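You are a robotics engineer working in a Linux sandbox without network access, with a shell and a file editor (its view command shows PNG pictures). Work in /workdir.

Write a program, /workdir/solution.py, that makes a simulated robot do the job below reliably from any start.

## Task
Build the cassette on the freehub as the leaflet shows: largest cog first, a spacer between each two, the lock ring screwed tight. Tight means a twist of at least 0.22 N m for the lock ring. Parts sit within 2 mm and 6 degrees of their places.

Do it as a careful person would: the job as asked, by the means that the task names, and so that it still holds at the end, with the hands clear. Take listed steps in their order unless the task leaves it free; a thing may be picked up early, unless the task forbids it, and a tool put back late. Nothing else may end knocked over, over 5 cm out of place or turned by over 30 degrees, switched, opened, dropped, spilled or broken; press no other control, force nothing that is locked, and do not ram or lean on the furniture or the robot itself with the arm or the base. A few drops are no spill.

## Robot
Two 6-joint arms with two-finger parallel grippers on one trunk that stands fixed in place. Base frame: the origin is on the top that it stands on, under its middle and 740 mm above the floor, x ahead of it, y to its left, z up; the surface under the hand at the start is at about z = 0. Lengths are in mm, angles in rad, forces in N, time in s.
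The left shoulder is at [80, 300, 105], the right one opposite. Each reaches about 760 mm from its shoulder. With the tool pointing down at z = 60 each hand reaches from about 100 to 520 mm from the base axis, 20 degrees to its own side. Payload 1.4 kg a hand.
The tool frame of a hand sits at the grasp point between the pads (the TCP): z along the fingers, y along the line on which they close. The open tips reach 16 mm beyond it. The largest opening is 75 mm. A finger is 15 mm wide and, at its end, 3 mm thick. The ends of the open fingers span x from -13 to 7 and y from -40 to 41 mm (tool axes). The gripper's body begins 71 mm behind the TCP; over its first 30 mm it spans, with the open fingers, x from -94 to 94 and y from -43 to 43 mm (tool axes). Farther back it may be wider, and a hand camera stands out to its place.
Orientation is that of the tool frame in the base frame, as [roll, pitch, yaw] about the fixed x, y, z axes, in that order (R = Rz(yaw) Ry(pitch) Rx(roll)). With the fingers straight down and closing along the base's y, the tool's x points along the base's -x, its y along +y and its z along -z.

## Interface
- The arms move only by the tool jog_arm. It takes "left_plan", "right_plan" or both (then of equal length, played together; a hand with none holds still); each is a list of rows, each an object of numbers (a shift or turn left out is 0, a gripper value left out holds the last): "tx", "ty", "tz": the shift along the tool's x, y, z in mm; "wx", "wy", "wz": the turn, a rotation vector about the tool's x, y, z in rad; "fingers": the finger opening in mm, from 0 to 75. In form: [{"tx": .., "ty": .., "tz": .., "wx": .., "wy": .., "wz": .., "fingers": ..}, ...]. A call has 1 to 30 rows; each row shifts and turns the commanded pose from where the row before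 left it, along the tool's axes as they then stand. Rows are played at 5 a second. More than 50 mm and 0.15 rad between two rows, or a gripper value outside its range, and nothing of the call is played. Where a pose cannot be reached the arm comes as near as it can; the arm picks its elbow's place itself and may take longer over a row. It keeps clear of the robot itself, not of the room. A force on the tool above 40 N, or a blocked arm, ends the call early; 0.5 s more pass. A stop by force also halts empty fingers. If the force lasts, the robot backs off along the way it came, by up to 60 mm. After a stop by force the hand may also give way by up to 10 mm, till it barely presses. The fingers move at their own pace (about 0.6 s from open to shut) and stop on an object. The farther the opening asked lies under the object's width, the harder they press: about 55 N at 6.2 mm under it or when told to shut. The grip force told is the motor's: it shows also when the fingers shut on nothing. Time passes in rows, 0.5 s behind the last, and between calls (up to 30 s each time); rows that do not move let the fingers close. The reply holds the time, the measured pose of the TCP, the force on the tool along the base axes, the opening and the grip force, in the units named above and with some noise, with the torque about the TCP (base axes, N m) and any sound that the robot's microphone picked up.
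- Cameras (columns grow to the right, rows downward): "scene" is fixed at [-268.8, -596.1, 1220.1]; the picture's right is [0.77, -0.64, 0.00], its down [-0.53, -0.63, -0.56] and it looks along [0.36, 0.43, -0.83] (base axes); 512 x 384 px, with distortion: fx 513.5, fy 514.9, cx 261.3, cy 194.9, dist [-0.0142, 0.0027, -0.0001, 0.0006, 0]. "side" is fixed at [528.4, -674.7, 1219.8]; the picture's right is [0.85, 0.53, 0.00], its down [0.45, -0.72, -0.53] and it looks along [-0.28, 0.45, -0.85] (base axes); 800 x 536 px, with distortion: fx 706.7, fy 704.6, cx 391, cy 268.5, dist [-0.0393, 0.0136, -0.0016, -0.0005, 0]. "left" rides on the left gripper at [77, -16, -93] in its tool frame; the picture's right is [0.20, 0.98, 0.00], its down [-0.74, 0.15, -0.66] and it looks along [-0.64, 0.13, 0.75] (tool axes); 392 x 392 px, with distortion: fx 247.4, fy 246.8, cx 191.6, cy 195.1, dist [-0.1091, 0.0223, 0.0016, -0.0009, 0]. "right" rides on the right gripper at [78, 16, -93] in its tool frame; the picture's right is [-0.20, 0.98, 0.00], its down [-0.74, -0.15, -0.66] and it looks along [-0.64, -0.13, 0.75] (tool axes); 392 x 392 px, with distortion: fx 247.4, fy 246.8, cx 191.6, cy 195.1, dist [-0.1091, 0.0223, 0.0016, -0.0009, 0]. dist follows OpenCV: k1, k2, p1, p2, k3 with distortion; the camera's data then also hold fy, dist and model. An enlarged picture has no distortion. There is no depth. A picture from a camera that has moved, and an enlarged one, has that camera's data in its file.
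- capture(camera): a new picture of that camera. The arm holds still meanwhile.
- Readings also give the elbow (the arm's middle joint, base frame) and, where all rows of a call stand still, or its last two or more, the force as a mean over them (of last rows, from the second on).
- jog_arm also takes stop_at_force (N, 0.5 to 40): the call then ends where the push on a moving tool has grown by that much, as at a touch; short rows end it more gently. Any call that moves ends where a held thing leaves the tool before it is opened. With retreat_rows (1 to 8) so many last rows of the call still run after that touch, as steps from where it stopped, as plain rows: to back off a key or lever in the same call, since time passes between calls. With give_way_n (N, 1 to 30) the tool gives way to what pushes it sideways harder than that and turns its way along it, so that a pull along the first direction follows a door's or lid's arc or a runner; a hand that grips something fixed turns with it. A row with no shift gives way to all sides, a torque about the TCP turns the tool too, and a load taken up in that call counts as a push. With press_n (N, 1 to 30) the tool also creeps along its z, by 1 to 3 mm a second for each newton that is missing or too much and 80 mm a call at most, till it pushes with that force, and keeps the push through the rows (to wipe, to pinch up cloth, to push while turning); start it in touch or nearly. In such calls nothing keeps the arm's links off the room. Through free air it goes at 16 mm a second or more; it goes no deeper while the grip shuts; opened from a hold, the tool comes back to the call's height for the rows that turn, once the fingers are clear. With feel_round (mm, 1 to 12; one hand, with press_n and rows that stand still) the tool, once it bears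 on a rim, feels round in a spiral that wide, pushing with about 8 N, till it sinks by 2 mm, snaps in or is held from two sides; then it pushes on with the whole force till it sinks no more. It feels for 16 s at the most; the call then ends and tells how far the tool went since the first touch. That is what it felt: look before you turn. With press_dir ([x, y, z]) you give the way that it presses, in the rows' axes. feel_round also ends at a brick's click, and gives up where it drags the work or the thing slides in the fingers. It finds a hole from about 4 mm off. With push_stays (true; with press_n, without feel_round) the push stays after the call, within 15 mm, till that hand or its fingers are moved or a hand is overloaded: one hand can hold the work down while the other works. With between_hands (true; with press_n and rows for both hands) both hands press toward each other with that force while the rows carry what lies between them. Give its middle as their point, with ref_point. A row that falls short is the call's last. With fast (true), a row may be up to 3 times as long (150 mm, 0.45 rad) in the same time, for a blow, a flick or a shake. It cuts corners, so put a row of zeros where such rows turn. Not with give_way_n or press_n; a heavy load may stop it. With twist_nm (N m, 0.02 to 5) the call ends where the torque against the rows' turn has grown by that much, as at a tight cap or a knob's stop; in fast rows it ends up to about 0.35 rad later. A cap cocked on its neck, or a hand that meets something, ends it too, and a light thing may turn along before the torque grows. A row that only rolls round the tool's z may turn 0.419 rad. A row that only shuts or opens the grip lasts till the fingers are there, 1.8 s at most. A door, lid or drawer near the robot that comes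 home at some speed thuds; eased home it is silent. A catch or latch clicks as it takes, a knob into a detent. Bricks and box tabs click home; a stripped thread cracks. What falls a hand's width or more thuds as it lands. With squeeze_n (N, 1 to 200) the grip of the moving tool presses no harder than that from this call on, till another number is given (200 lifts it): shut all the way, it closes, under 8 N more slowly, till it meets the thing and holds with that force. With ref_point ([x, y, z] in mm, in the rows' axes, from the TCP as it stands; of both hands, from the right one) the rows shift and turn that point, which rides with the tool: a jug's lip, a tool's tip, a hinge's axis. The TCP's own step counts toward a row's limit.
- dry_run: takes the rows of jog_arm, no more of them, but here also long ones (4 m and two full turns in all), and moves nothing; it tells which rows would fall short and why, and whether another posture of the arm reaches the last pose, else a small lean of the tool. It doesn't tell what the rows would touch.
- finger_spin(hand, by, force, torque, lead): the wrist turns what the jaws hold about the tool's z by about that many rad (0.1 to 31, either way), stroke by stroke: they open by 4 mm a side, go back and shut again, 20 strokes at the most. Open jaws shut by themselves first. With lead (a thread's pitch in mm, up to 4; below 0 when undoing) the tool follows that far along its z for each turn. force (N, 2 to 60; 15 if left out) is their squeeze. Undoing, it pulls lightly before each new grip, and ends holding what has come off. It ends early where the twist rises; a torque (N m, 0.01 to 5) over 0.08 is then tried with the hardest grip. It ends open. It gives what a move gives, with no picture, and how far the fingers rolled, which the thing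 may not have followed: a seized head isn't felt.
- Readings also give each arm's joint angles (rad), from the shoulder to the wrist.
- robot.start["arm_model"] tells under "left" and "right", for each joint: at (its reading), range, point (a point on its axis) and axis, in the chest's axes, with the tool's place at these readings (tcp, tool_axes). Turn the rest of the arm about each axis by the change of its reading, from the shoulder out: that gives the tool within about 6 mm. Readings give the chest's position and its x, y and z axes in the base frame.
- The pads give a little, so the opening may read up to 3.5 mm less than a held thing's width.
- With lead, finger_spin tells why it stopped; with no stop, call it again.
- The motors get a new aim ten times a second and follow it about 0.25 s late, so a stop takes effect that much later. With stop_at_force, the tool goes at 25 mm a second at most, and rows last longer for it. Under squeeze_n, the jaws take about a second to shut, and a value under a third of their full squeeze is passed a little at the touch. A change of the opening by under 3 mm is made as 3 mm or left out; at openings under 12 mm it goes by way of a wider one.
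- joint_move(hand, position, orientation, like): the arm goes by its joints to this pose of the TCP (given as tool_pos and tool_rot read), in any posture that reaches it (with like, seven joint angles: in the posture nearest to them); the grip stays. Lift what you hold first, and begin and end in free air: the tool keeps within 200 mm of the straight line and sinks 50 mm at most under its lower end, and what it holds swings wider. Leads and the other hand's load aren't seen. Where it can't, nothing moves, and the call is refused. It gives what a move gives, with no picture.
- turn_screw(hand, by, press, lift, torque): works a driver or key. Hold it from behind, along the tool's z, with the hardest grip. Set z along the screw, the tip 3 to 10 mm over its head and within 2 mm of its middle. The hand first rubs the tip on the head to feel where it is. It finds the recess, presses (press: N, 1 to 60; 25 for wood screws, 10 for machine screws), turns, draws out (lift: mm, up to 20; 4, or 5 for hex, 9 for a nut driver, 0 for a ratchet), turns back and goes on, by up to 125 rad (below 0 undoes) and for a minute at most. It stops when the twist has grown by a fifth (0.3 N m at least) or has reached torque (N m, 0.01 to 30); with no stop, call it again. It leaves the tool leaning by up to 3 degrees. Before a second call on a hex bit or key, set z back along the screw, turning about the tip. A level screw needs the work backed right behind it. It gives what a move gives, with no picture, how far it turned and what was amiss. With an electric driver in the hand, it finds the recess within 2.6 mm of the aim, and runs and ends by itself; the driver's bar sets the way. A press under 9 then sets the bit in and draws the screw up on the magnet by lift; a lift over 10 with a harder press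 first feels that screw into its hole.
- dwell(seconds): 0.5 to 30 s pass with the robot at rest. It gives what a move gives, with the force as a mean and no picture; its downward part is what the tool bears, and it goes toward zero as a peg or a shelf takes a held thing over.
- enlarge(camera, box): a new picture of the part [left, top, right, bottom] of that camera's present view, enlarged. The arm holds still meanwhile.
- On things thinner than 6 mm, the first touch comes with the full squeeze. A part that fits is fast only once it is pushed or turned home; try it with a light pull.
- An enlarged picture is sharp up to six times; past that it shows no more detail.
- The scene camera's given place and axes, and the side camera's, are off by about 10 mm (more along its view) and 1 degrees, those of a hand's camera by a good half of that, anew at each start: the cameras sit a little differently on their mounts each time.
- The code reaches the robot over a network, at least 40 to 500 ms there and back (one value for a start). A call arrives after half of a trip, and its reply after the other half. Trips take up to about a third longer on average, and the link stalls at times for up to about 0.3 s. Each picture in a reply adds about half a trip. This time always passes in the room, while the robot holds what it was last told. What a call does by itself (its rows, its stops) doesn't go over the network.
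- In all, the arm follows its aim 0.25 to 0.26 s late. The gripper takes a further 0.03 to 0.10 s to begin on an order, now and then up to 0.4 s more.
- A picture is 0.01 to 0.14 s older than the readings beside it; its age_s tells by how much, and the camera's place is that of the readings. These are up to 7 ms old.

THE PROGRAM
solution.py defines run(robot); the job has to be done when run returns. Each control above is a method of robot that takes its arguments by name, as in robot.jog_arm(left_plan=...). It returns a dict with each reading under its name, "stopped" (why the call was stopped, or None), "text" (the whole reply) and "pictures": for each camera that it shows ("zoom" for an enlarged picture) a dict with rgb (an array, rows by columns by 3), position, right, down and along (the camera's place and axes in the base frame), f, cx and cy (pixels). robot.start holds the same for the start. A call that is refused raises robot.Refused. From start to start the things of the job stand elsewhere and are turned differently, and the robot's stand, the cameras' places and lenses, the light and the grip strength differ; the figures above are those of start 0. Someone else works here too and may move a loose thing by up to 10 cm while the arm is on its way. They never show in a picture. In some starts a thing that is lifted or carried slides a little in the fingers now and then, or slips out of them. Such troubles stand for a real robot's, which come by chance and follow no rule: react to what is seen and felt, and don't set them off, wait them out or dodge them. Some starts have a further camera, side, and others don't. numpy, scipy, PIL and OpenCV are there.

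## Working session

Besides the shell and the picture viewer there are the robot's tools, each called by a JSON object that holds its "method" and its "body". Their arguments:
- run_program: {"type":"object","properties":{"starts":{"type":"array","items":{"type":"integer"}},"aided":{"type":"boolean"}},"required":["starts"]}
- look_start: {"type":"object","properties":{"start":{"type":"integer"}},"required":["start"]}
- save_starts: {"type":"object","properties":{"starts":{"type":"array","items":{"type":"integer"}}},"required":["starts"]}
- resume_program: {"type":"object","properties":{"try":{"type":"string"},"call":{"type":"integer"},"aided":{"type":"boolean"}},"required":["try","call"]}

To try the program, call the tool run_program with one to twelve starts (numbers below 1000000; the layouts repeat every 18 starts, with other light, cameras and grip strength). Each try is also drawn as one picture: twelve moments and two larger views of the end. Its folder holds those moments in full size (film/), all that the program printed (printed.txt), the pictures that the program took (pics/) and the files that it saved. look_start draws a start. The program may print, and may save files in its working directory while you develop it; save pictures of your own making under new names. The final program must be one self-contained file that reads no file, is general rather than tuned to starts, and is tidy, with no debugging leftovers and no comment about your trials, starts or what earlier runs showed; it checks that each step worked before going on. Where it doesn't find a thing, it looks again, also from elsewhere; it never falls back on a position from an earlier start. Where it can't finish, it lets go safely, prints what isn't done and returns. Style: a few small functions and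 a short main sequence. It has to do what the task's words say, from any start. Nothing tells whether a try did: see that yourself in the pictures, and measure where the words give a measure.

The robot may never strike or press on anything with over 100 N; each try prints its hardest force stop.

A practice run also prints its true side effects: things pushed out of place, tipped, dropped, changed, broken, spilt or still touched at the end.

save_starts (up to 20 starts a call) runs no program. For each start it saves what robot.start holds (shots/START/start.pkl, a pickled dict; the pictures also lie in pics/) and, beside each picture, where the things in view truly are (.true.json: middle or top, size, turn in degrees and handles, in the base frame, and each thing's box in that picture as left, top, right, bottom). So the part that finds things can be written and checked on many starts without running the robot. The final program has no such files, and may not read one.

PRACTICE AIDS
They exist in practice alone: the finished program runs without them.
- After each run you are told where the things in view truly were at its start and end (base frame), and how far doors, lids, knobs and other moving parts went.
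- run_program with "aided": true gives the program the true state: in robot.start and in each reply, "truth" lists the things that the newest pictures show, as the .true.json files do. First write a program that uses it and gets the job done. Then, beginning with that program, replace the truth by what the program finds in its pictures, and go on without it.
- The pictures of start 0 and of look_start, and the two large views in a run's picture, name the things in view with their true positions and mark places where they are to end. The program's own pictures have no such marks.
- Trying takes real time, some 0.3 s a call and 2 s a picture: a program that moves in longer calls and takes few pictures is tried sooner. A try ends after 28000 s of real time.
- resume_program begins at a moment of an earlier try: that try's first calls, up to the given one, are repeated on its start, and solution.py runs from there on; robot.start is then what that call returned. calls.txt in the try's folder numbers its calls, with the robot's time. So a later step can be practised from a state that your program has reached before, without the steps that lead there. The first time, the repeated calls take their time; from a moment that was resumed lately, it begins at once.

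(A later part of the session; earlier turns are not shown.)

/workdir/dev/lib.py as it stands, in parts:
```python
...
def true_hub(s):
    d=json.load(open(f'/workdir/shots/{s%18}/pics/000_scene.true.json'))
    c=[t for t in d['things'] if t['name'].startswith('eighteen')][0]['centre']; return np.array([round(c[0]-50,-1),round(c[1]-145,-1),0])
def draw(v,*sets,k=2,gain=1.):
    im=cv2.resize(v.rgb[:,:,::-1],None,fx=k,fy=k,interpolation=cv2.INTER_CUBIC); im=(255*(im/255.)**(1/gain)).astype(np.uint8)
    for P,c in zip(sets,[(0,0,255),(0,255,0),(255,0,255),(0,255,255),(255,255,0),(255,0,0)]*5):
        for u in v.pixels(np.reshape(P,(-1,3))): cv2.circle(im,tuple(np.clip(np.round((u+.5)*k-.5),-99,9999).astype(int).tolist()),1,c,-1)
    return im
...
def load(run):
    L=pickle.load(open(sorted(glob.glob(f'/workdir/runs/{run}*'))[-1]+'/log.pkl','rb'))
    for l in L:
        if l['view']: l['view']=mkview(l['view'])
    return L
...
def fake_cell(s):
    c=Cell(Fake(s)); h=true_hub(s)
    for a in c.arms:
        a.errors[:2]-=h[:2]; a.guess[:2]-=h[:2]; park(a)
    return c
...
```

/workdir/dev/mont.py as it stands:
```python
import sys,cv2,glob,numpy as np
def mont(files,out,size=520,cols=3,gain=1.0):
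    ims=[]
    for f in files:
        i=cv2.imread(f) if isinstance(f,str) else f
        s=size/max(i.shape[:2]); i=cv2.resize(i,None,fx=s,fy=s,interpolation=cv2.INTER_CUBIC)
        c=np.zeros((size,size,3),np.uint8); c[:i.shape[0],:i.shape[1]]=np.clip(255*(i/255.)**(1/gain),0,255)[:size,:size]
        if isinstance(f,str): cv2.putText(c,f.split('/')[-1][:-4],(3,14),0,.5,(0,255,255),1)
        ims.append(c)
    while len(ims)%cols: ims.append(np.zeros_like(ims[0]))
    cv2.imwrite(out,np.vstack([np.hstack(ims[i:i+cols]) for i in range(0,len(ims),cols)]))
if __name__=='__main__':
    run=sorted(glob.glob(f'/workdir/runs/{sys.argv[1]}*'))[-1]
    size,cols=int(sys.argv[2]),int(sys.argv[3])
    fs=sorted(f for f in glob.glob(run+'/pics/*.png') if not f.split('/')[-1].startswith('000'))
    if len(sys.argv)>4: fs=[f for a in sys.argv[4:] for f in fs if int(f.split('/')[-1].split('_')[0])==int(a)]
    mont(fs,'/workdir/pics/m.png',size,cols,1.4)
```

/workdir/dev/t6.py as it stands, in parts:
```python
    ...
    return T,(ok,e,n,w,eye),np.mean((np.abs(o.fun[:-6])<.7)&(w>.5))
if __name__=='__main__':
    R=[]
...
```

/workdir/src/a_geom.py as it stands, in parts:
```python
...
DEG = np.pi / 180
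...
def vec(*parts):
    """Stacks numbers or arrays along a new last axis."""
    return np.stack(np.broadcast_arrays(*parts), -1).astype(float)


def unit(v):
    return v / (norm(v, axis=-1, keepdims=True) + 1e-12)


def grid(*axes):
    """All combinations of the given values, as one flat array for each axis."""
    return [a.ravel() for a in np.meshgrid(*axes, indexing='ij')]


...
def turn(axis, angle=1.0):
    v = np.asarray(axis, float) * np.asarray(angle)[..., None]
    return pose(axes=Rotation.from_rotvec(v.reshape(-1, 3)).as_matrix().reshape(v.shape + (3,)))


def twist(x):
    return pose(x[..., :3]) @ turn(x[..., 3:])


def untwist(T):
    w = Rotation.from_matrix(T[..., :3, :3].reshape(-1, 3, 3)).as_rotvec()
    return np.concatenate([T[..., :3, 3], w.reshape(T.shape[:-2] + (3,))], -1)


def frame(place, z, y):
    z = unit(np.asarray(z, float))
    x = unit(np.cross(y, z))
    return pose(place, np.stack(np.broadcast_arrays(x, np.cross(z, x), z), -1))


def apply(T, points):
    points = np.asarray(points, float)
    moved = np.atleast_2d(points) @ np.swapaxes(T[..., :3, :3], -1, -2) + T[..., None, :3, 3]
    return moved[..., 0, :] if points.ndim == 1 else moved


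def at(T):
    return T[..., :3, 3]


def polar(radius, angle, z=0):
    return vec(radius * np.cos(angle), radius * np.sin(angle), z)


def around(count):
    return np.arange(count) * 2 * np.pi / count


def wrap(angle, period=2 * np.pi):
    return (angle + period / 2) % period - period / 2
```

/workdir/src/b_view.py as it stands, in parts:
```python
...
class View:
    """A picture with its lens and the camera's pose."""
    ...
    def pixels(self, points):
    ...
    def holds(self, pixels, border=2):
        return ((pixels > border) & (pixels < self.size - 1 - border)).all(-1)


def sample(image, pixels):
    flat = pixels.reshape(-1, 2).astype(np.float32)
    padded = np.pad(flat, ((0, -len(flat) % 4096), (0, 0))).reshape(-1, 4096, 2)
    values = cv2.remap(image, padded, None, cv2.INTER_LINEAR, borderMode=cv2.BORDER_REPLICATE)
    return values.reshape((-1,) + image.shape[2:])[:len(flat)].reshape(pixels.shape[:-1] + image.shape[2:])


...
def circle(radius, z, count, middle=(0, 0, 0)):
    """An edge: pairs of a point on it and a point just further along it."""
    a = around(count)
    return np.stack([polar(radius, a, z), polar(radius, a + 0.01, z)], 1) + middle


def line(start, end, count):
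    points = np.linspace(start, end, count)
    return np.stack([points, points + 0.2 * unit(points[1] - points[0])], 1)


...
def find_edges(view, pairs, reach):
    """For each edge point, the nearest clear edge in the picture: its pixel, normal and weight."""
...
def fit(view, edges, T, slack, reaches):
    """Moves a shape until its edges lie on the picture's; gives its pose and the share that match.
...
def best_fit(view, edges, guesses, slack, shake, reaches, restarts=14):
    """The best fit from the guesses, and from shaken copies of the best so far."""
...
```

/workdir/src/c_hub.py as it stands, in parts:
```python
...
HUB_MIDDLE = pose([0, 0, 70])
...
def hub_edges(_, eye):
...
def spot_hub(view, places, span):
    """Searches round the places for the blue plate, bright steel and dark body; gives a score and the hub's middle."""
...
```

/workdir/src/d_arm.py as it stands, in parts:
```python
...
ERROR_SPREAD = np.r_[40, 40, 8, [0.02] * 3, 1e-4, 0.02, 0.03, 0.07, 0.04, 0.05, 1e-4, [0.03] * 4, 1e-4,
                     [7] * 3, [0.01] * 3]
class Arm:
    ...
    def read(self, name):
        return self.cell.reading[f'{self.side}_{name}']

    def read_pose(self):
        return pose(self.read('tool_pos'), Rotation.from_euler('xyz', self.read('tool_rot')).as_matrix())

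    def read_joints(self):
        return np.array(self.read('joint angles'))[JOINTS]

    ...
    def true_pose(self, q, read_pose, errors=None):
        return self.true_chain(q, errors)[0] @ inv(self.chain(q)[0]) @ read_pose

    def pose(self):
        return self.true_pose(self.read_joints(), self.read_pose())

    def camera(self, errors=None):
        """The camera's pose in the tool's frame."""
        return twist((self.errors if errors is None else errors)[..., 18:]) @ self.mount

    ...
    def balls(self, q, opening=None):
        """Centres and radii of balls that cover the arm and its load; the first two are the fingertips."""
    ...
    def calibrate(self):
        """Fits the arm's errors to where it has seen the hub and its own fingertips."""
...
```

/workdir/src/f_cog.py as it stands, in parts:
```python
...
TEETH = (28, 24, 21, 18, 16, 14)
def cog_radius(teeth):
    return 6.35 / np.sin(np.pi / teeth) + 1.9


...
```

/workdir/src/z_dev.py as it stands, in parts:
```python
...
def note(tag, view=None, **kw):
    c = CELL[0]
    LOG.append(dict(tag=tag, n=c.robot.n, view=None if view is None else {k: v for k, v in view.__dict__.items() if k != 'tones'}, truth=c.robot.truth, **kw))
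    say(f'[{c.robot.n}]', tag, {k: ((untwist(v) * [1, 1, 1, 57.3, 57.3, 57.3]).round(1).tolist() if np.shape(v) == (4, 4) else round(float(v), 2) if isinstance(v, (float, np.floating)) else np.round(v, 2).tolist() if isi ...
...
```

View /workdir/pics/m.png

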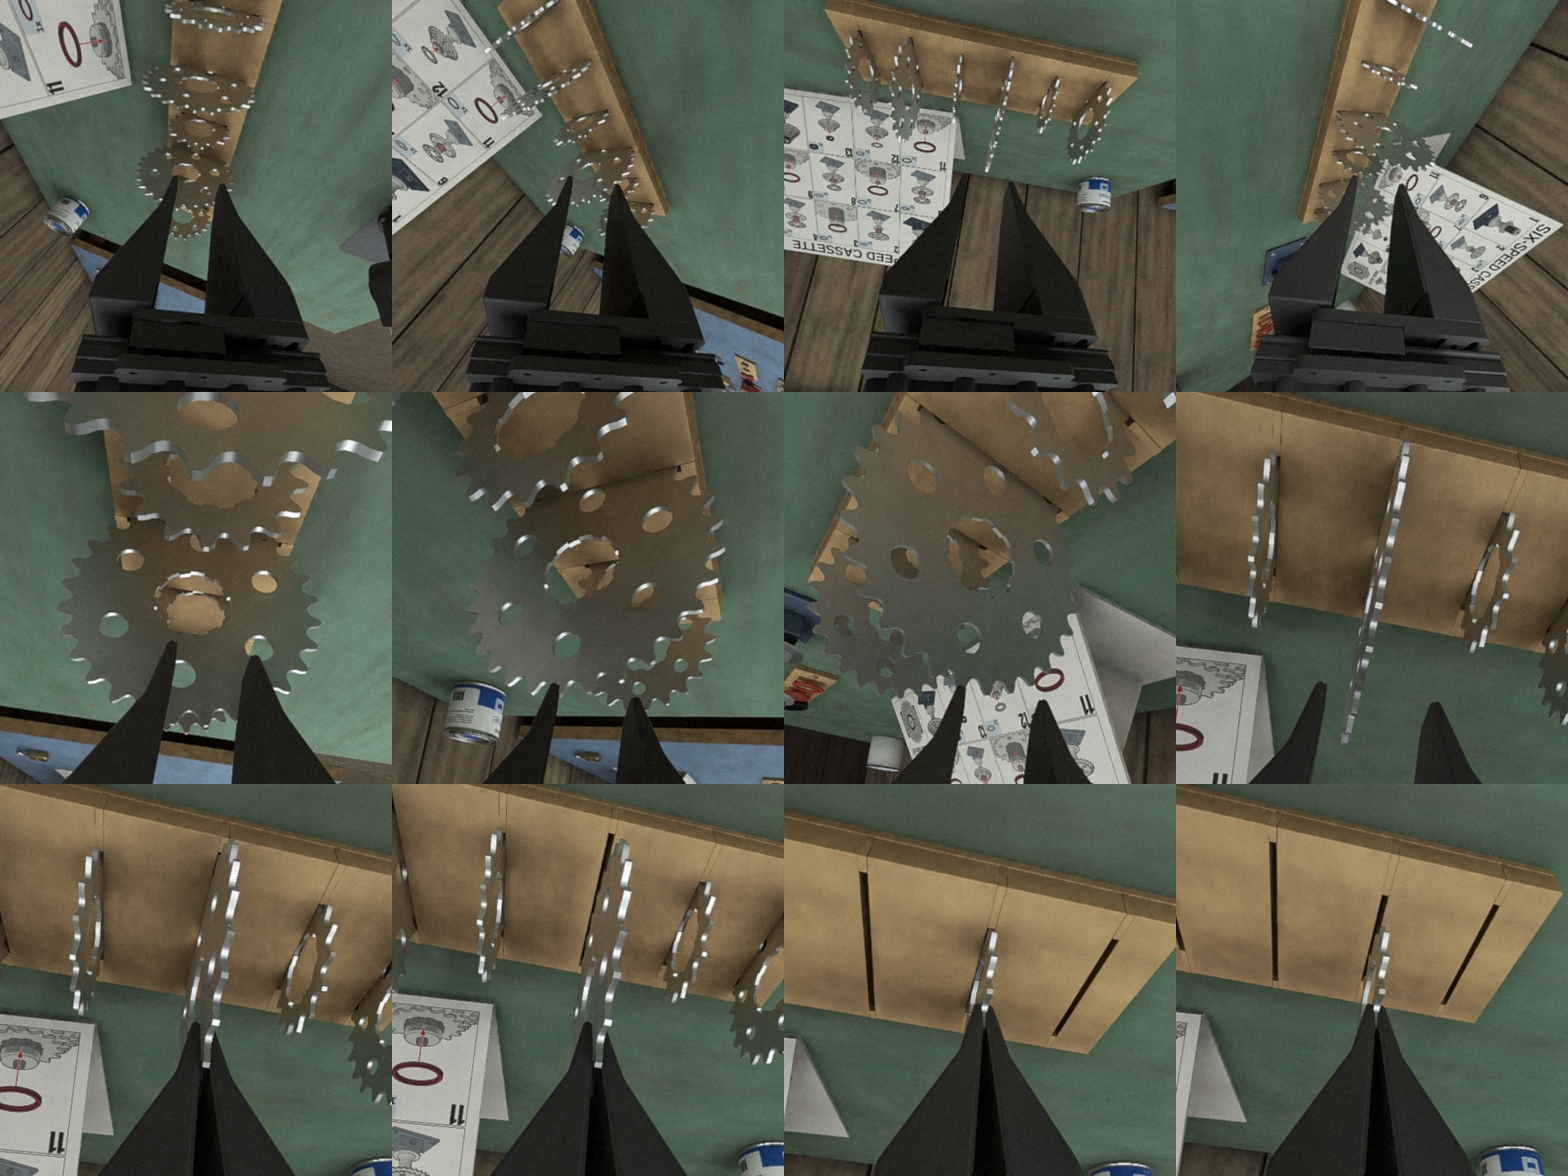

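View /workdir/pics/a.png

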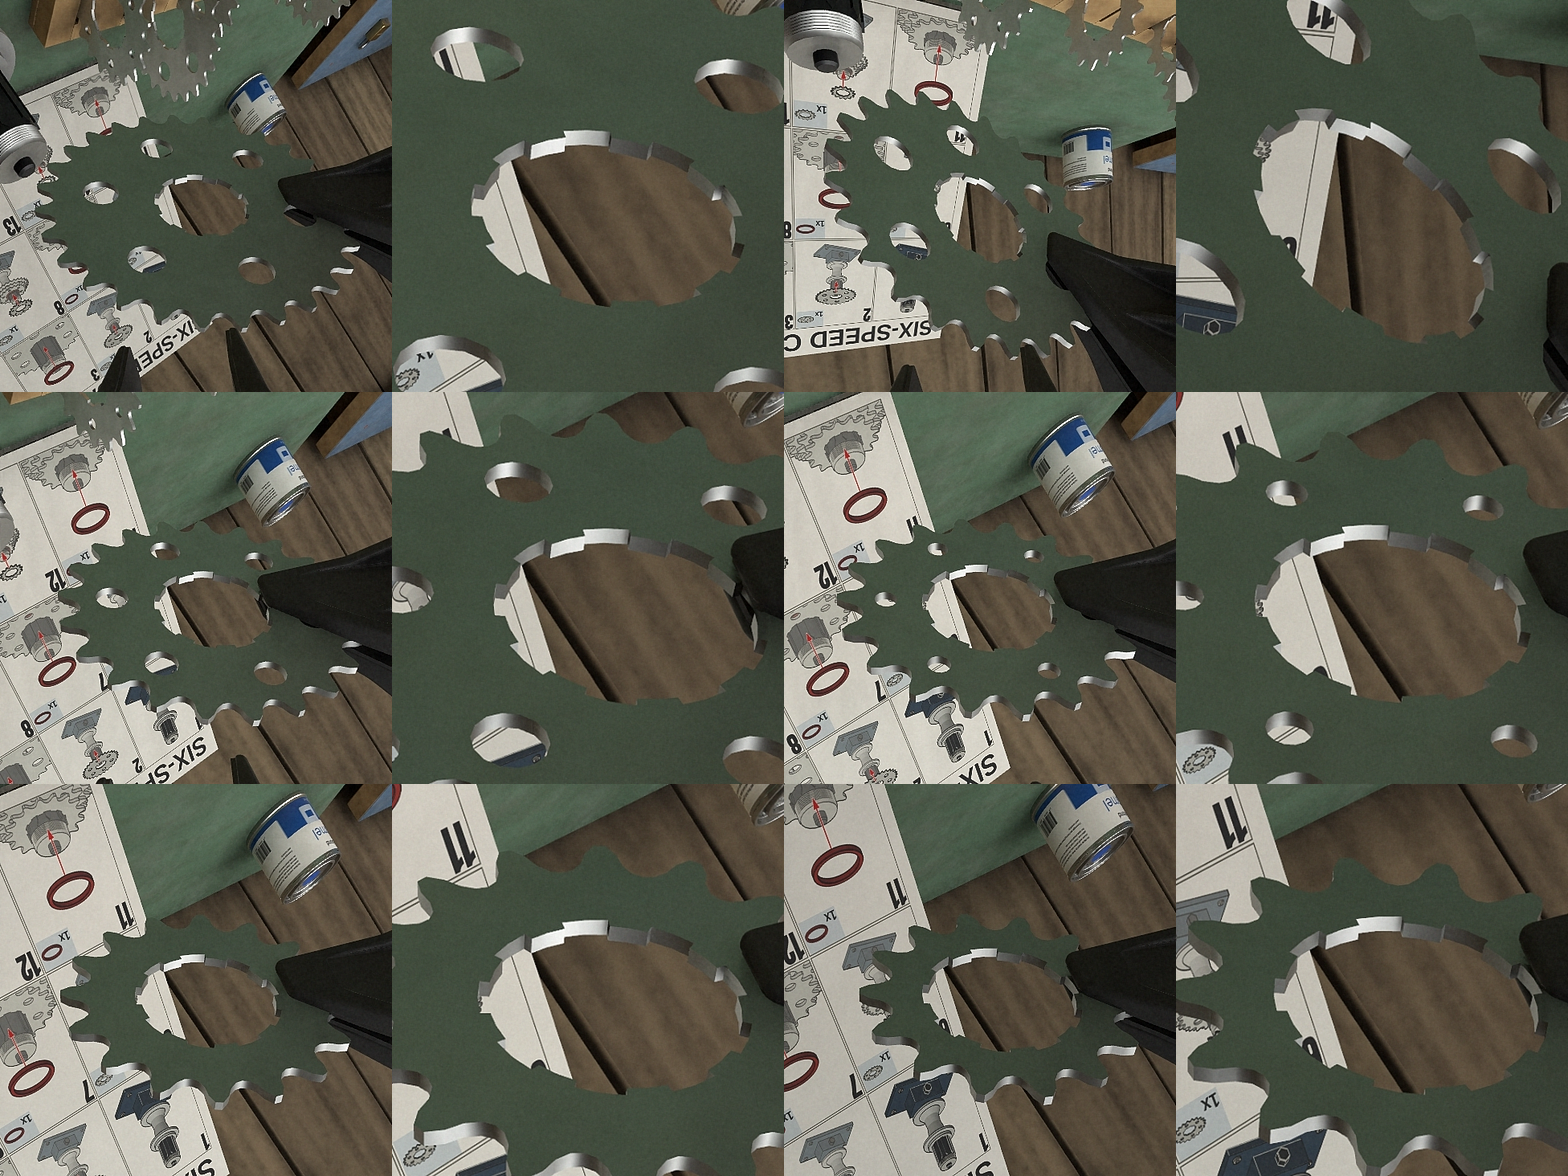

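```bash
cd /workdir/dev; cat > u4.py <<'E'
from lib import *
L=load('012')
def rect(v,T,R,n=520):
    g=np.linspace(-R,R,n); x,y=np.meshgrid(g,-g); px=v.pixels(apply(T,vec(x.ravel(),y.ravel(),0)))
    return sample(v.rgb[:,:,::-1].copy(),px).reshape(n,n,3)
ims=[]
for l in L:
    if l['tag']=='face':
        v=l['view']; C=l['C']; s=np.sign(apply(inv(C),at(v.pose))[2]); R=65 if l['teeth']>20 else 43
        im=rect(v,C@pose([0,0,s]),R); im=(255*(im/255.)**.6).astype(np.uint8)
        for r in(16.25,17.5,cog_radius(l['teeth']),cog_radius(l['teeth'])-5.8): cv2.circle(im,(260,260),int(round(r/R*260)),(0,0,255),1)
        ims.append(im)
mont(ims,'../pics/m.png',520,3)
E
python3 u4.py
```

```text
(no output)
```

View /workdir/pics/m.png

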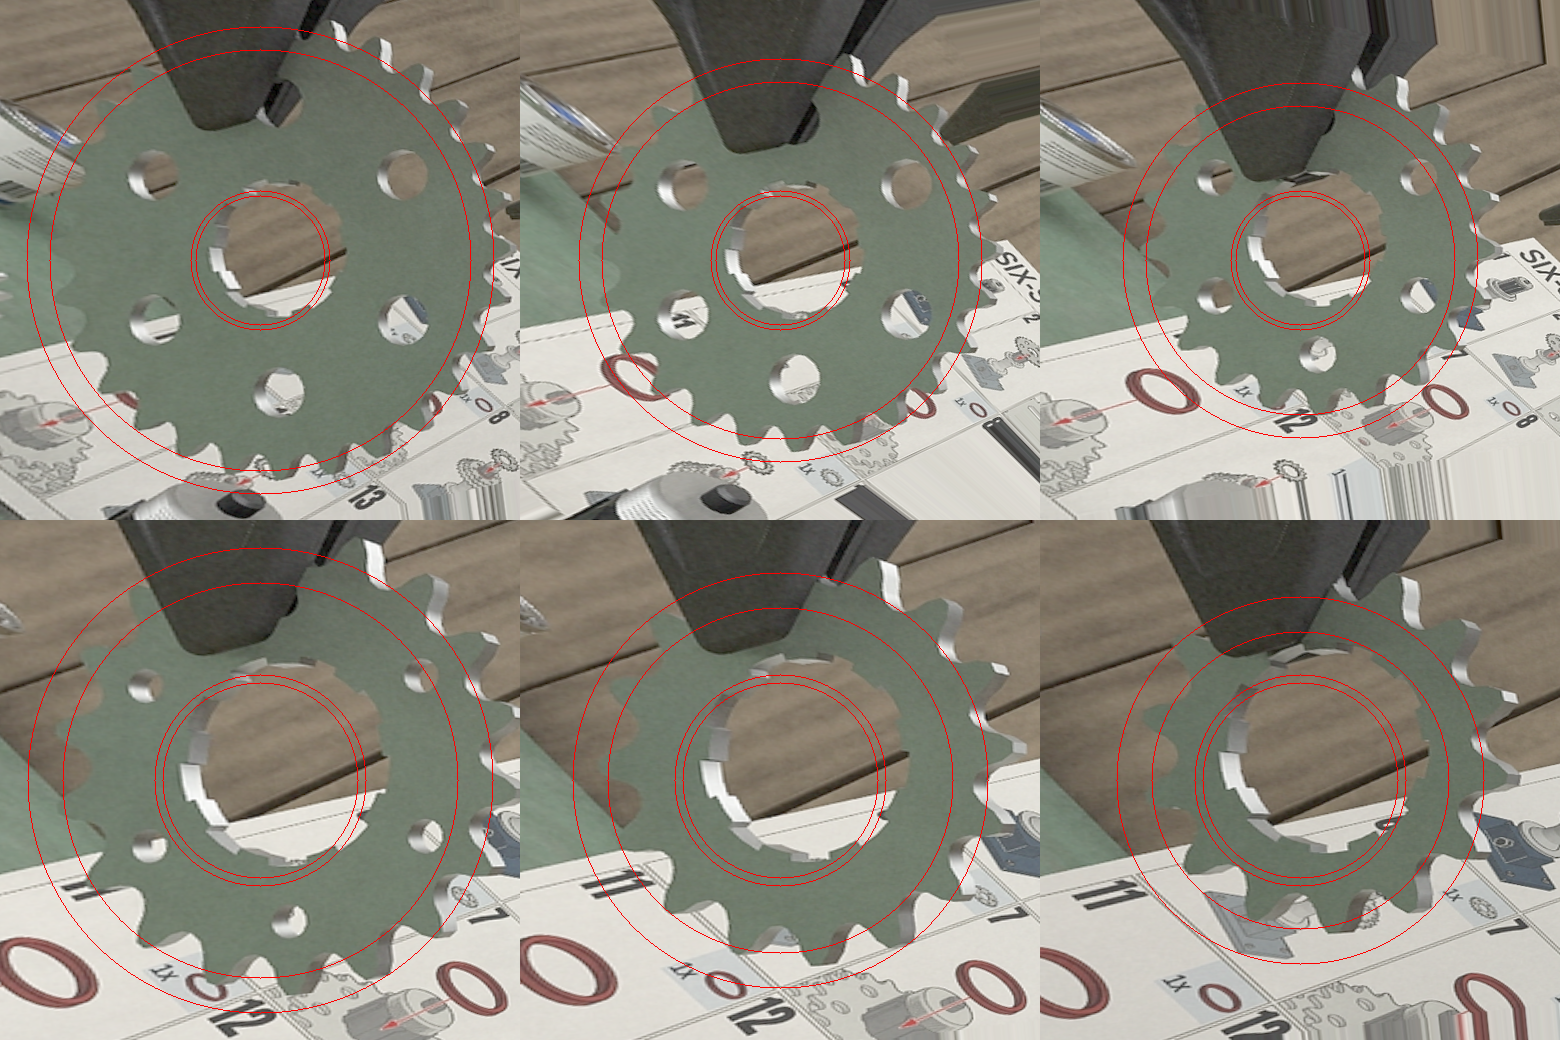

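```bash
cd /workdir/dev; cat > u5.py <<'E'
from lib import *
L=load('012')
PH=np.array([0,.08,.15,.22,.3,.4,.5])
def outline(n,g):
    R=g['R'][n]; ph=np.array([-.46,-.36,-.27,-.19,-.12,0,.12,.19,.27,.36,.46]); k,p=grid(np.arange(n),ph)
    f=lambda p:polar(R-np.interp(abs(p),PH,g['prof']),(k+p)*2*np.pi/n)
    S=[np.stack([f(p-.001),f(p+.001)],1)]; tag=[np.zeros(len(p))]
    k,p=grid(np.arange(9),np.arange(8)/8+1/16); a=(k+p)*2*np.pi/9+g['sp']; r=np.where(abs(p-.5)>.25,g['r1'],g['r2'])
    S.append(np.stack([polar(r,a),polar(r,a-.01)],1)); tag.append(np.ones(len(a)))
    if n in g['H']:
        for a in around(6): S.append(circle(g['H'][n][1],0,12,polar(g['H'][n][0],a))[:,::-1]); tag.append(np.full(12,2))
    return np.vstack(S),np.concatenate(tag)
def edges(n,g,full=False):
    def f(T,eye):
        P,tag=outline(n,g); out=np.cross(P[:,1]-P[:,0],Z); facing=((eye-P[:,0])*out).sum(1)>0; s=np.sign(eye[2])
        ok=~((abs(wrap(np.arctan2(P[:,0,1],P[:,0,0])-.26))<np.arctan2(16,norm(P[:,0],axis=1)))&(tag!=1))
        A=np.vstack([(P+Z*s)[ok],(P-Z*s)[ok&facing]])
        return (A,np.r_[tag[ok],tag[ok&facing]]) if full else A
    return f
g=dict(R={n:cog_radius(n) for n in TEETH},prof=np.array([0,.1,1.8,3.6,4.8,5.5,5.7]),sp=0.,r1=16.3,r2=17.5,H={28:(36,6.2),24:(32,6.2),21:(29.3,4.6),18:(26.6,2.8)})
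F=[l for l in L if l['tag']=='face']; B=[l for l in L if l['tag']=='bore']
for l in F: l['T']=l['C']@pose([4.3,3,0])@turn(Z,np.pi/2)
def rect(v,T,R,n=520):
    g=np.linspace(-R,R,n); x,y=np.meshgrid(g,-g); px=v.pixels(apply(T,vec(x.ravel(),y.ravel(),0)))
    return sample(v.rgb[:,:,::-1].copy(),px).reshape(n,n,3)
if __name__=='__main__':
  for it in range(3):
    D=[]
    for l in F:
        n=l['teeth']; l['T'],sh=best_fit(l['view'],edges(n,g),[l['T']],[4,4,4,.04,.04,.1],[1,1,1,.01,.01,.02],(6,4,2,2),6)
        v=l['view']; eye=apply(inv(l['T']),at(v.pose)); D.append((l,eye,find_edges(v,apply(l['T'],edges(n,g)(None,eye)),3)))
        if it==2: print(n,sh,untwist(inv(l['C']@turn(Z,np.pi/2))@l['T'])*[1,1,1,57,57,57])
    def unpack(x): 
        return dict(R=dict(zip(TEETH,x[:6])),prof=np.r_[0,x[6:12]],sp=g['sp'],r1=x[12],r2=x[13],H=dict(zip(TEETH,x[14:22].reshape(4,2))))
    x0=np.r_[[g['R'][n] for n in TEETH],g['prof'][1:],g['r1'],g['r2'],np.ravel(list(g['H'].values())),np.zeros(36)]
    masks=[]
    for l,eye,_ in D:
        P,tag=outline(l['teeth'],g); out=np.cross(P[:,1]-P[:,0],Z); masks.append((~((abs(wrap(np.arctan2(P[:,0,1],P[:,0,0])-.26))<np.arctan2(16,norm(P[:,0],axis=1)))&(tag!=1)),((eye-P[:,0])*out).sum(1)>0))
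    def res(x):
        h=unpack(x); o=[]
        for i,((l,eye,(e,nn,w)),(ok,fa)) in enumerate(zip(D,masks)):
            P=outline(l['teeth'],h)[0][:,0]; s=np.sign(eye[2]); A=np.vstack([(P+Z*s)[ok],(P-Z*s)[ok&fa]])
            o.append(w*((l['view'].pixels(apply(l['T']@twist(x[22+6*i:28+6*i]),A))-e)*nn).sum(1))
        return np.r_[np.concatenate(o),(x[:6]-[cog_radius(n) for n in TEETH])*10]
    o=least_squares(res,x0,loss='cauchy',f_scale=.5); g=unpack(o.x)
  print(g); pickle.dump((g,[l['T'] for l in F]),open('cog.pkl','wb'))
  ims=[]
  for l,b in list(zip(F,B))[::2]:
    n=l['teeth']; s=np.sign(apply(inv(l['T']),at(l['view'].pose))[2])
    ims.append(draw(l['view'],apply(l['T'],edges(n,g)(None,apply(inv(l['T']),at(l['view'].pose)))[:,0]),gain=1.5))
    im=rect(b['view'],l['T']@pose([0,0,s]),22); im=(255*(im/255.)**.6).astype(np.uint8)
    for a in around(18): cv2.line(im,(int(260+150*np.cos(a)),int(260-150*np.sin(a))),(int(260+180*np.cos(a)),int(260-180*np.sin(a))),(0,0,255),1)
    ims.append(im)
  mont(ims[::2]+ims[1::2],'../pics/m.png',520,3)
E
python3 u5.py
```

```text
28 0.863036303630363 [ 3.07 -4.89  0.2  -0.36 -0.23 -0.05]
24 0.8983364140480592 [ 2.46 -4.74  0.75 -0.22  0.17  0.16]
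21 0.4397590361445783 [ 5.68 -5.87  1.07 -0.33 -0.11 -0.12]
18 0.8878923766816144 [ 3.03 -5.92  1.22 -0.37  0.46  1.98]
16 0.9214501510574018 [ 3.75 -5.53  0.92 -0.48 -0.16  2.53]
14 0.9333333333333333 [ 5.2  -6.19  1.53 -0.45  0.32  3.02]
{'R': {28: np.float64(58.224077241304386), 24: np.float64(50.32060982182549), 21: np.float64(44.48619271472475), 18: np.float64(38.43750003036913), 16: np.float64(34.47874252122921), 14: np.float64(30.560316385953037)}, 'prof': array([0.  , 0.51, 1.52, 3.49, 5.46, 6.  , 6.36]), 'sp': 0.0, 'r1': np.float64(16.040062622910515), 'r2': np.float64(17.28950205113568), 'H': {28: array([36.18,  6.23]), 24: array([32.28,  6.23]), 21: array([29.3 ,  4.51]), 18: array([26.33,  2.76])}}
```

View /workdir/pics/m.png

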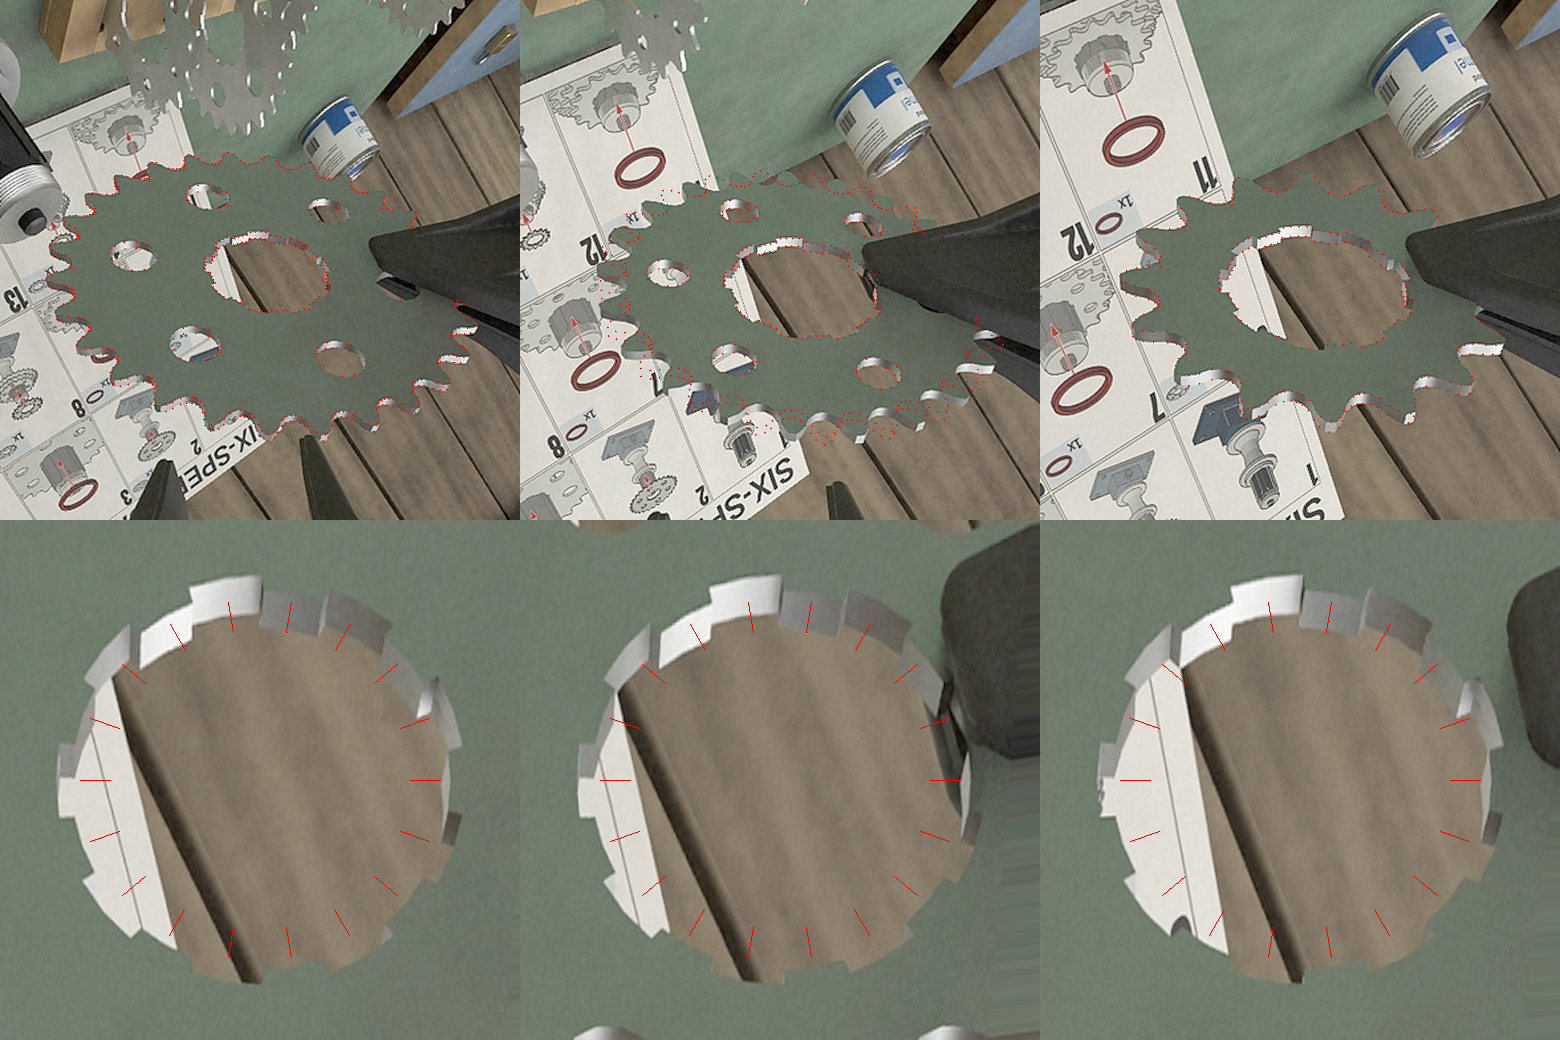

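```bash
cd /workdir/src
python3 - <<'E'
s=open('b_view.py').read()
s+='''def match(view, pairs, poses, blur):
    """How well the picture's edges run along a shape's edges, for each of many poses."""
    dx, dy = (cv2.Sobel(view.tones, -1, *order, scale=1 / 8) for order in ((1, 0), (0, 1)))
    field = np.dstack([(dy * dy - dx * dx).sum(2), -2 * (dx * dy).sum(2)]) / ((dx * dx + dy * dy).sum(2) + 3e-4)[..., None]
    field = cv2.GaussianBlur(field, (0, 0), blur)
    scores = []
    for some in np.array_split(poses, len(poses) * len(pairs) // 200000 + 1):
        here = view.pixels(apply(some, pairs[:, 0]))
        x, y = np.moveaxis(unit(view.pixels(apply(some, pairs[:, 1])) - here), -1, 0)
        scores.append(((sample(field, here) * vec(x * x - y * y, 2 * x * y)).sum(-1) * view.holds(here)).mean(1))
    return np.concatenate(scores)


'''
open('b_view.py','w').write(s)
E
cat > f_cog.py <<'E'
# ---------------------------------------------------------------- cogs

TEETH = (28, 24, 21, 18, 16, 14)
WINDOWS = {28: (36.2, 6.2), 24: (32.3, 6.2), 21: (29.3, 4.5), 18: (26.4, 2.8)}
SPLINE = 2 * np.pi / 9


def cog_radius(teeth):
    return 6.35 / np.sin(np.pi / teeth) + 1.9


def cog_outline(teeth):
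    """The edges of a cog's teeth, of its splined bore and of its six windows, with the metal on their left."""
    tooth, phase = grid(np.arange(teeth), [-0.46, -0.36, -0.27, -0.19, -0.12, 0, 0.12, 0.19, 0.27, 0.36, 0.46])
    phase = phase[:, None] + [0, 0.002]
    depth = np.interp(abs(phase), [0, 0.08, 0.15, 0.22, 0.3, 0.4, 0.5], [0.1, 0.5, 1.6, 3.6, 5.4, 6.1, 6.4])
    rim = polar(cog_radius(teeth) - depth, (tooth[:, None] + phase) * 2 * np.pi / teeth)
    angle = around(72) + SPLINE / 16
    bore = polar(np.where(np.cos(9 * angle) > 0, 17.35, 16.1)[:, None], angle[:, None] - [0, 0.01])
    windows = [circle(WINDOWS[teeth][1], 0, 12, polar(WINDOWS[teeth][0], a))[:, ::-1] for a in around(6) if teeth in WINDOWS]
    return rim, np.vstack([bore] + windows)


def cog_edges(teeth):
    pairs = np.vstack(cog_outline(teeth))

    def edges(T, eye):
        wall_seen = ((eye - pairs[:, 0]) * np.cross(pairs[:, 1] - pairs[:, 0], Z)).sum(1) > 0
        near = np.sign(eye[2]) * Z
        return np.vstack([pairs + near, pairs[wall_seen] - near])
    return edges


def spot_cog(view, teeth, places, slack):
    """Finds a cog among the given poses, whatever its turn; gives its pose and the share of edges that match."""
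    rim, inner = cog_outline(teeth)
    near = np.sign(apply(inv(places[0]), at(view.pose))[2]) * Z
    plain = np.vstack([rim[np.isin(np.arange(len(rim)) % 11, (0, 3, 7))], circle(16.7, 0, 24)]) + near
    poses = (places[:, None] @ turn(Z, around(8) / teeth)).reshape(-1, 4, 4)
    scale = view.f[0] / norm(at(places).mean(0) - at(view.pose))
    scores, results = match(view, plain, poses, max(0.6 * scale, 1)), []
    for _ in range(3):
        T = poses[scores.argmax()]
        scores = np.where(norm(at(poses) - at(T), axis=1) < 4, -1, scores)
        T, _ = fit(view, lambda *_: plain, T, slack, (2 * scale + 2, scale + 2, 3))
        turned = T @ turn(Z, around(teeth))
        T = turned[match(view, inner + near, turned, 1.2).argmax()]
        results.append(fit(view, cog_edges(teeth), T, slack, (5, 3, 2, 2)))
    return max(results, key=lambda entry: entry[1])


def see_cog(arm, teeth, guess, span):
    """Looks at a cog that is within span of the guess."""
    view = arm.look(at(guess), 2 * cog_radius(teeth) + 2 * span + 6)
    across = frame(at(guess), at(guess) - at(view.pose), view.pose[:3, 1])[:3, :3]
    strides = np.arange(-span, span + 0.1, 1.5)
    places = pose(vec(*grid(strides, strides, [-3, 3])) @ across.T) @ guess
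    T, share = spot_cog(view, teeth, places, [5, 5, 5, 0.05, 0.05, 0.2])
    note('cog', view, teeth=teeth, _guess=guess, _T=T, off=inv(guess) @ T, share=share)
    return T if share > 0.5 else None


def cog_grip(arm, teeth, angle):
    """The tool's pose on a cog, in the cog's frame: fingers on both faces, clear of the bore."""
    radius = max(37.5, cog_radius(teeth) - 8)
    return frame(polar(radius, angle), -polar(1, angle), Z if arm.side == 'right' else -Z)


def cog_balls(teeth):
    return np.c_[np.vstack([polar(cog_radius(teeth) - 6, around(10)), polar(0.3 * cog_radius(teeth), around(4))]), [8] * 14]


def carry(arm, held, balls):
    arm.load = np.c_[apply(held, balls[:, :3]), balls[:, 3]]


def back(distance):
    return pose([0, 0, -distance])


def bearing(point):
    return np.arctan2(point[..., 1], point[..., 0])


E
cd ../dev; cat > u6.py <<'E'
from lib import *
import time
L=load('012')
class A:
    def look(s,*a): return s.v
a=A(); note=lambda *a,**k:print(k['teeth'],untwist(k['off'])*[1,1,1,57,57,57],k['share'],end=' ')
import lib; lib.note=note
for l in L:
    if l['tag']=='face': a.v=l['view']; t=time.time(); see_cog(a,l['teeth'],l['C'],10); print(time.time()-t)
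# rack search
ims=[]
for l in [l for l in L if l['tag']=='rack']:
    v=l['view']; S=[]
    for n in TEETH:
        t=time.time(); pl=frame(vec(*grid(np.arange(20,80,2),np.arange(110,440,2)),cog_radius(n)+6),-Y,X)
        T,sh=spot_cog(v,n,pl,[3,3,4,.05,.05,.2]); print(l['b'],n,at(T),'%.2f'%sh,end=' | '); S.append(apply(T,cog_outline(n)[0][:,0]))
    print(time.time()-t); ims.append(draw(v,*S))
mont(ims[:6],'../pics/m.png',520,3)
E
python3 u6.py
```

```text
28 [  4.02   3.15  -0.42   0.47  -0.09 -89.6 ] 0.8295281582952816 0.21955037117004395
24 [  4.25   2.53   0.4   -0.35   0.14 149.38] 0.8425460636515912 0.20730972290039062
21 [  5.68   5.71   0.94  -0.44  -0.17 149.27] 0.8254545454545454 0.19266009330749512
18 [  5.85   3.04   1.16  -0.08  -0.66 -87.54] 0.8035714285714286 0.17872858047485352
16 [  5.85   3.73   1.13   0.49  -0.3  -86.99] 0.8351351351351352 0.16417574882507324
14 [  6.99   5.12   2.08   0.12  -0.68 -86.54] 0.8095238095238095 0.16269183158874512
-110 28 [ 49.79 290.82  68.37] 0.54 | -110 24 [ 48.88 191.92  60.66] 0.53 | -110 21 [ 50.21 393.21  53.07] 0.51 | -110 18 [ 50.39 148.09  43.16] 0.40 | -110 16 [ 48.07 244.52  42.7 ] 0.55 | -110 14 [ 52.17 146.75  36.93] 0.40 | 0.7254831790924072
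-150 28 [ 78.22 148.57  64.5 ] 0.54 | -150 24 [ 54.6  145.09  55.26] 0.44 | -150 21 [ 24.61 144.93  52.33] 0.54 | -150 18 [ 30.53 144.57  46.4 ] 0.61 | -150 16 [ 42.37 144.85  41.4 ] 0.49 | -150 14 [ 45.27 145.21  35.84] 0.58 | 0.6211636066436768
180 28 [ 68.85 245.31  63.32] 0.52 | 180 24 [ 69.36 244.9   55.52] 0.57 | 180 21 [ 67.   244.03  49.29] 0.51 | 180 18 [ 53.26 245.21  43.69] 0.53 | 180 16 [ 62.27 244.5   41.46] 0.54 | 180 14 [ 48.88 244.39  35.5 ] 0.56 | 0.6352560520172119
150 28 [ 71.46 393.79  66.01] 0.51 | 150 24 [ 38.78 393.29  59.68] 0.62 | 150 21 [ 59.05 393.91  51.67] 0.75 | 150 18 [ 74.32 392.34  44.87] 0.65 | 150 16 [ 60.05 392.49  40.53] 0.64 | 150 14 [ 62.05 392.76  36.53] 0.65 | 0.6077578067779541
-90 28 [ 49.23 292.11  70.09] 0.67 | -90 24 [ 46.92 312.3   55.13] 0.13 | -90 21 [ 53.32 318.12  50.6 ] 0.14 | -90 18 [ 47.67 341.94  43.7 ] 0.15 | -90 16 [ 47.92 244.37  46.87] 0.44 | -90 14 [ 47.85 351.15  35.62] 0.23 | 0.5992331504821777
-120 28 [ 49.14 290.03  69.8 ] 0.57 | -120 24 [ 55.91 389.86  55.22] 0.15 | -120 21 [ 49.62 390.84  55.98] 0.39 | -120 18 [ 45.18 239.99  44.61] 0.16 | -120 16 [ 47.91 242.39  42.26] 0.14 | -120 14 [ 67.48 324.96  35.55] 0.14 | 0.6245224475860596
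120 28 [ 49.69 294.1   69.55] 0.67 | 120 24 [ 49.79 196.23  59.94] 0.43 | 120 21 [ 59.52 274.58  50.68] 0.12 | 120 18 [ 46.36 122.    44.3 ] 0.14 | 120 16 [ 44.13 346.32  41.41] 0.17 | 120 14 [ 50.   344.34  39.87] 0.32 | 0.6309449672698975
```

```bash
cd /workdir/dev; cat > u7.py <<'E'
from lib import *
import lib
R=pickle.load(open('fits.pkl','rb'))
# refit all with the new fitter, keep edge points
D={}
for r in R:
    l=r['l']; s=int(r['run'].split('start')[1].split('/')[0]); h=l['cam']
    if (s,h) not in D: c=fake_cell(s); D[s,h]=(getattr(c,h),[])
    a=D[s,h][0]; a.cell.reading=l['r']; v=View(l['pic']); Tc=v.pose.copy(); v.pose=pose(-true_hub(s))@v.pose
    sc,T=spot_hub(v,at(HUB_MIDDLE),60); T,sh=best_fit(v,hub_edges,[T,v.pose@r['T']@HUB_MIDDLE],[30]*3+[.2]*3,[2.5]*3+[.03]*3,(10,6,4,2,2),8)
    if sh<.7: continue
    P=hub_edges(T,apply(inv(T),at(v.pose))); e,n,w=find_edges(v,apply(T,P),2); M=inv(a.read_pose()@a.mount)@Tc
    v.tones=v.rgb=None; Th=inv(v.pose)@T; v.pose=inv(M)@np.eye(4); v.pose=np.eye(4)
    D[s,h][1].append(dict(q=a.read_joints(),Tr=a.read_pose(),Th=Th,M=M,P=P[:,0],e=e,n=n,w=w,v=v.__dict__))
pickle.dump({k:d for k,(a,d) in D.items()},open('cal.pkl','wb')); print({k:len(d) for k,(a,d) in D.items()})
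E
python3 u7.py; cat > u8.py <<'E'
from lib import *
import lib
D=pickle.load(open('cal.pkl','rb'))
def refit(d,sc):
    v=View.__new__(View); v.__dict__.update(d['v']); P=(d['P']+[0,0,70])*sc-[0,0,70]
    f=lambda x:d['w']*((v.pixels(apply(d['Th']@twist(x),P))-d['e'])*d['n']).sum(1)
    o=least_squares(f,np.zeros(6),loss='cauchy',f_scale=.4,x_scale=[1,1,1,.01,.01,.01]); return d['M']@d['Th']@twist(o.x),o.cost
for sc in ([1,1,1],[1,1,.99],[1,1,1.01],[.99,.99,.99],[1.01,1.01,1.01]):
    H={k:[refit(d,sc) for d in ds] for k,ds in D.items()}; print(sc,'edge cost',sum(c for h in H.values() for _,c in h).round(1))
    for tilt in(.02,1e-5):
        lib.ERROR_SPREAD[3:5]=tilt; out=[]; res=[]
        for (s,h),ds in D.items():
            a=getattr(fake_cell(s),h); a.sightings=[(d['q'],d['Tr'],T) for d,(T,_) in zip(ds,H[s,h])]; a.calibrate()
            q,Tr,Th=map(np.array,zip(*a.sightings)); res.append(untwist(inv(HUB_MIDDLE)@a.true_pose(q,Tr)@a.camera()@Th)); out.append(np.r_[a.errors[2],a.errors[3:5]*[1 if h=='left' else -1,1]/DEG,a.errors[13:17]/DEG])
        res=np.vstack(res); print('  ',tilt,'rms',np.sqrt((res**2).mean(0))*[1,1,1,57,57,57],'mean',np.mean(out,0),'sd',np.std(out,0))
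E
python3 u8.py
```

```text
{(15, 'left'): 14, (15, 'right'): 13, (0, 'left'): 10, (0, 'right'): 13, (14, 'left'): 12, (14, 'right'): 14, (17, 'left'): 8, (17, 'right'): 13, (6, 'left'): 10, (6, 'right'): 14}
[1, 1, 1] edge cost 1380.0
   0.02 rms [0.71 0.7  0.43 0.19 0.18 0.19] mean [ 1.45  0.94 -0.39  0.09  1.29  1.67  0.33] sd [2.24 0.33 0.37 0.69 0.93 0.81 0.66]
   1e-05 rms [0.77 0.75 0.8  0.33 0.27 0.22] mean [-0.21  0.   -0.    0.14  1.83  1.74  1.32] sd [2.95 0.   0.   0.87 0.53 0.58 1.87]
[1, 1, 0.99] edge cost 1474.4
   0.02 rms [0.79 0.77 0.55 0.22 0.17 0.19] mean [-1.55  0.61 -0.66  0.44  0.94  1.09  0.28] sd [2.67 0.24 0.35 1.   1.16 0.9  0.69]
   1e-05 rms [0.86 0.83 0.85 0.29 0.28 0.24] mean [-2.15  0.   -0.    0.25  1.61  0.96  0.35] sd [3.35 0.   0.   0.92 0.62 0.75 1.81]
[1, 1, 1.01] edge cost 1499.4
   0.02 rms [0.71 0.68 0.44 0.16 0.2  0.26] mean [ 4.26  1.29 -0.15 -0.33  1.45  2.14  0.41] sd [2.47 0.42 0.43 0.54 0.72 0.71 0.65]
   1e-05 rms [0.74 0.76 0.86 0.39 0.32 0.25] mean [ 1.27  0.   -0.    0.03  1.77  2.27  2.13] sd [3.04 0.   0.   0.9  0.66 0.33 1.75]
[0.99, 0.99, 0.99] edge cost 1380.0
   0.02 rms [0.7  0.69 0.44 0.19 0.18 0.19] mean [ 0.94  0.95 -0.39  0.03  1.1   1.71  0.32] sd [2.24 0.34 0.38 0.71 0.96 0.78 0.65]
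   1e-05 rms [0.75 0.74 0.85 0.32 0.26 0.22] mean [-0.85  0.   -0.    0.17  1.7   1.83  1.34] sd [2.89 0.   0.   0.89 0.55 0.54 1.87]
[1.01, 1.01, 1.01] edge cost 1380.0
   0.02 rms [0.74 0.72 0.45 0.19 0.18 0.19] mean [ 1.94  0.94 -0.39  0.12  1.45  1.59  0.34] sd [2.34 0.32 0.36 0.68 0.9  0.84 0.66]
   1e-05 rms [0.8  0.78 0.78 0.33 0.26 0.22] mean [ 0.42  0.   -0.    0.13  1.96  1.63  1.32] sd [3.08 0.   0.   0.87 0.56 0.64 1.85]
```

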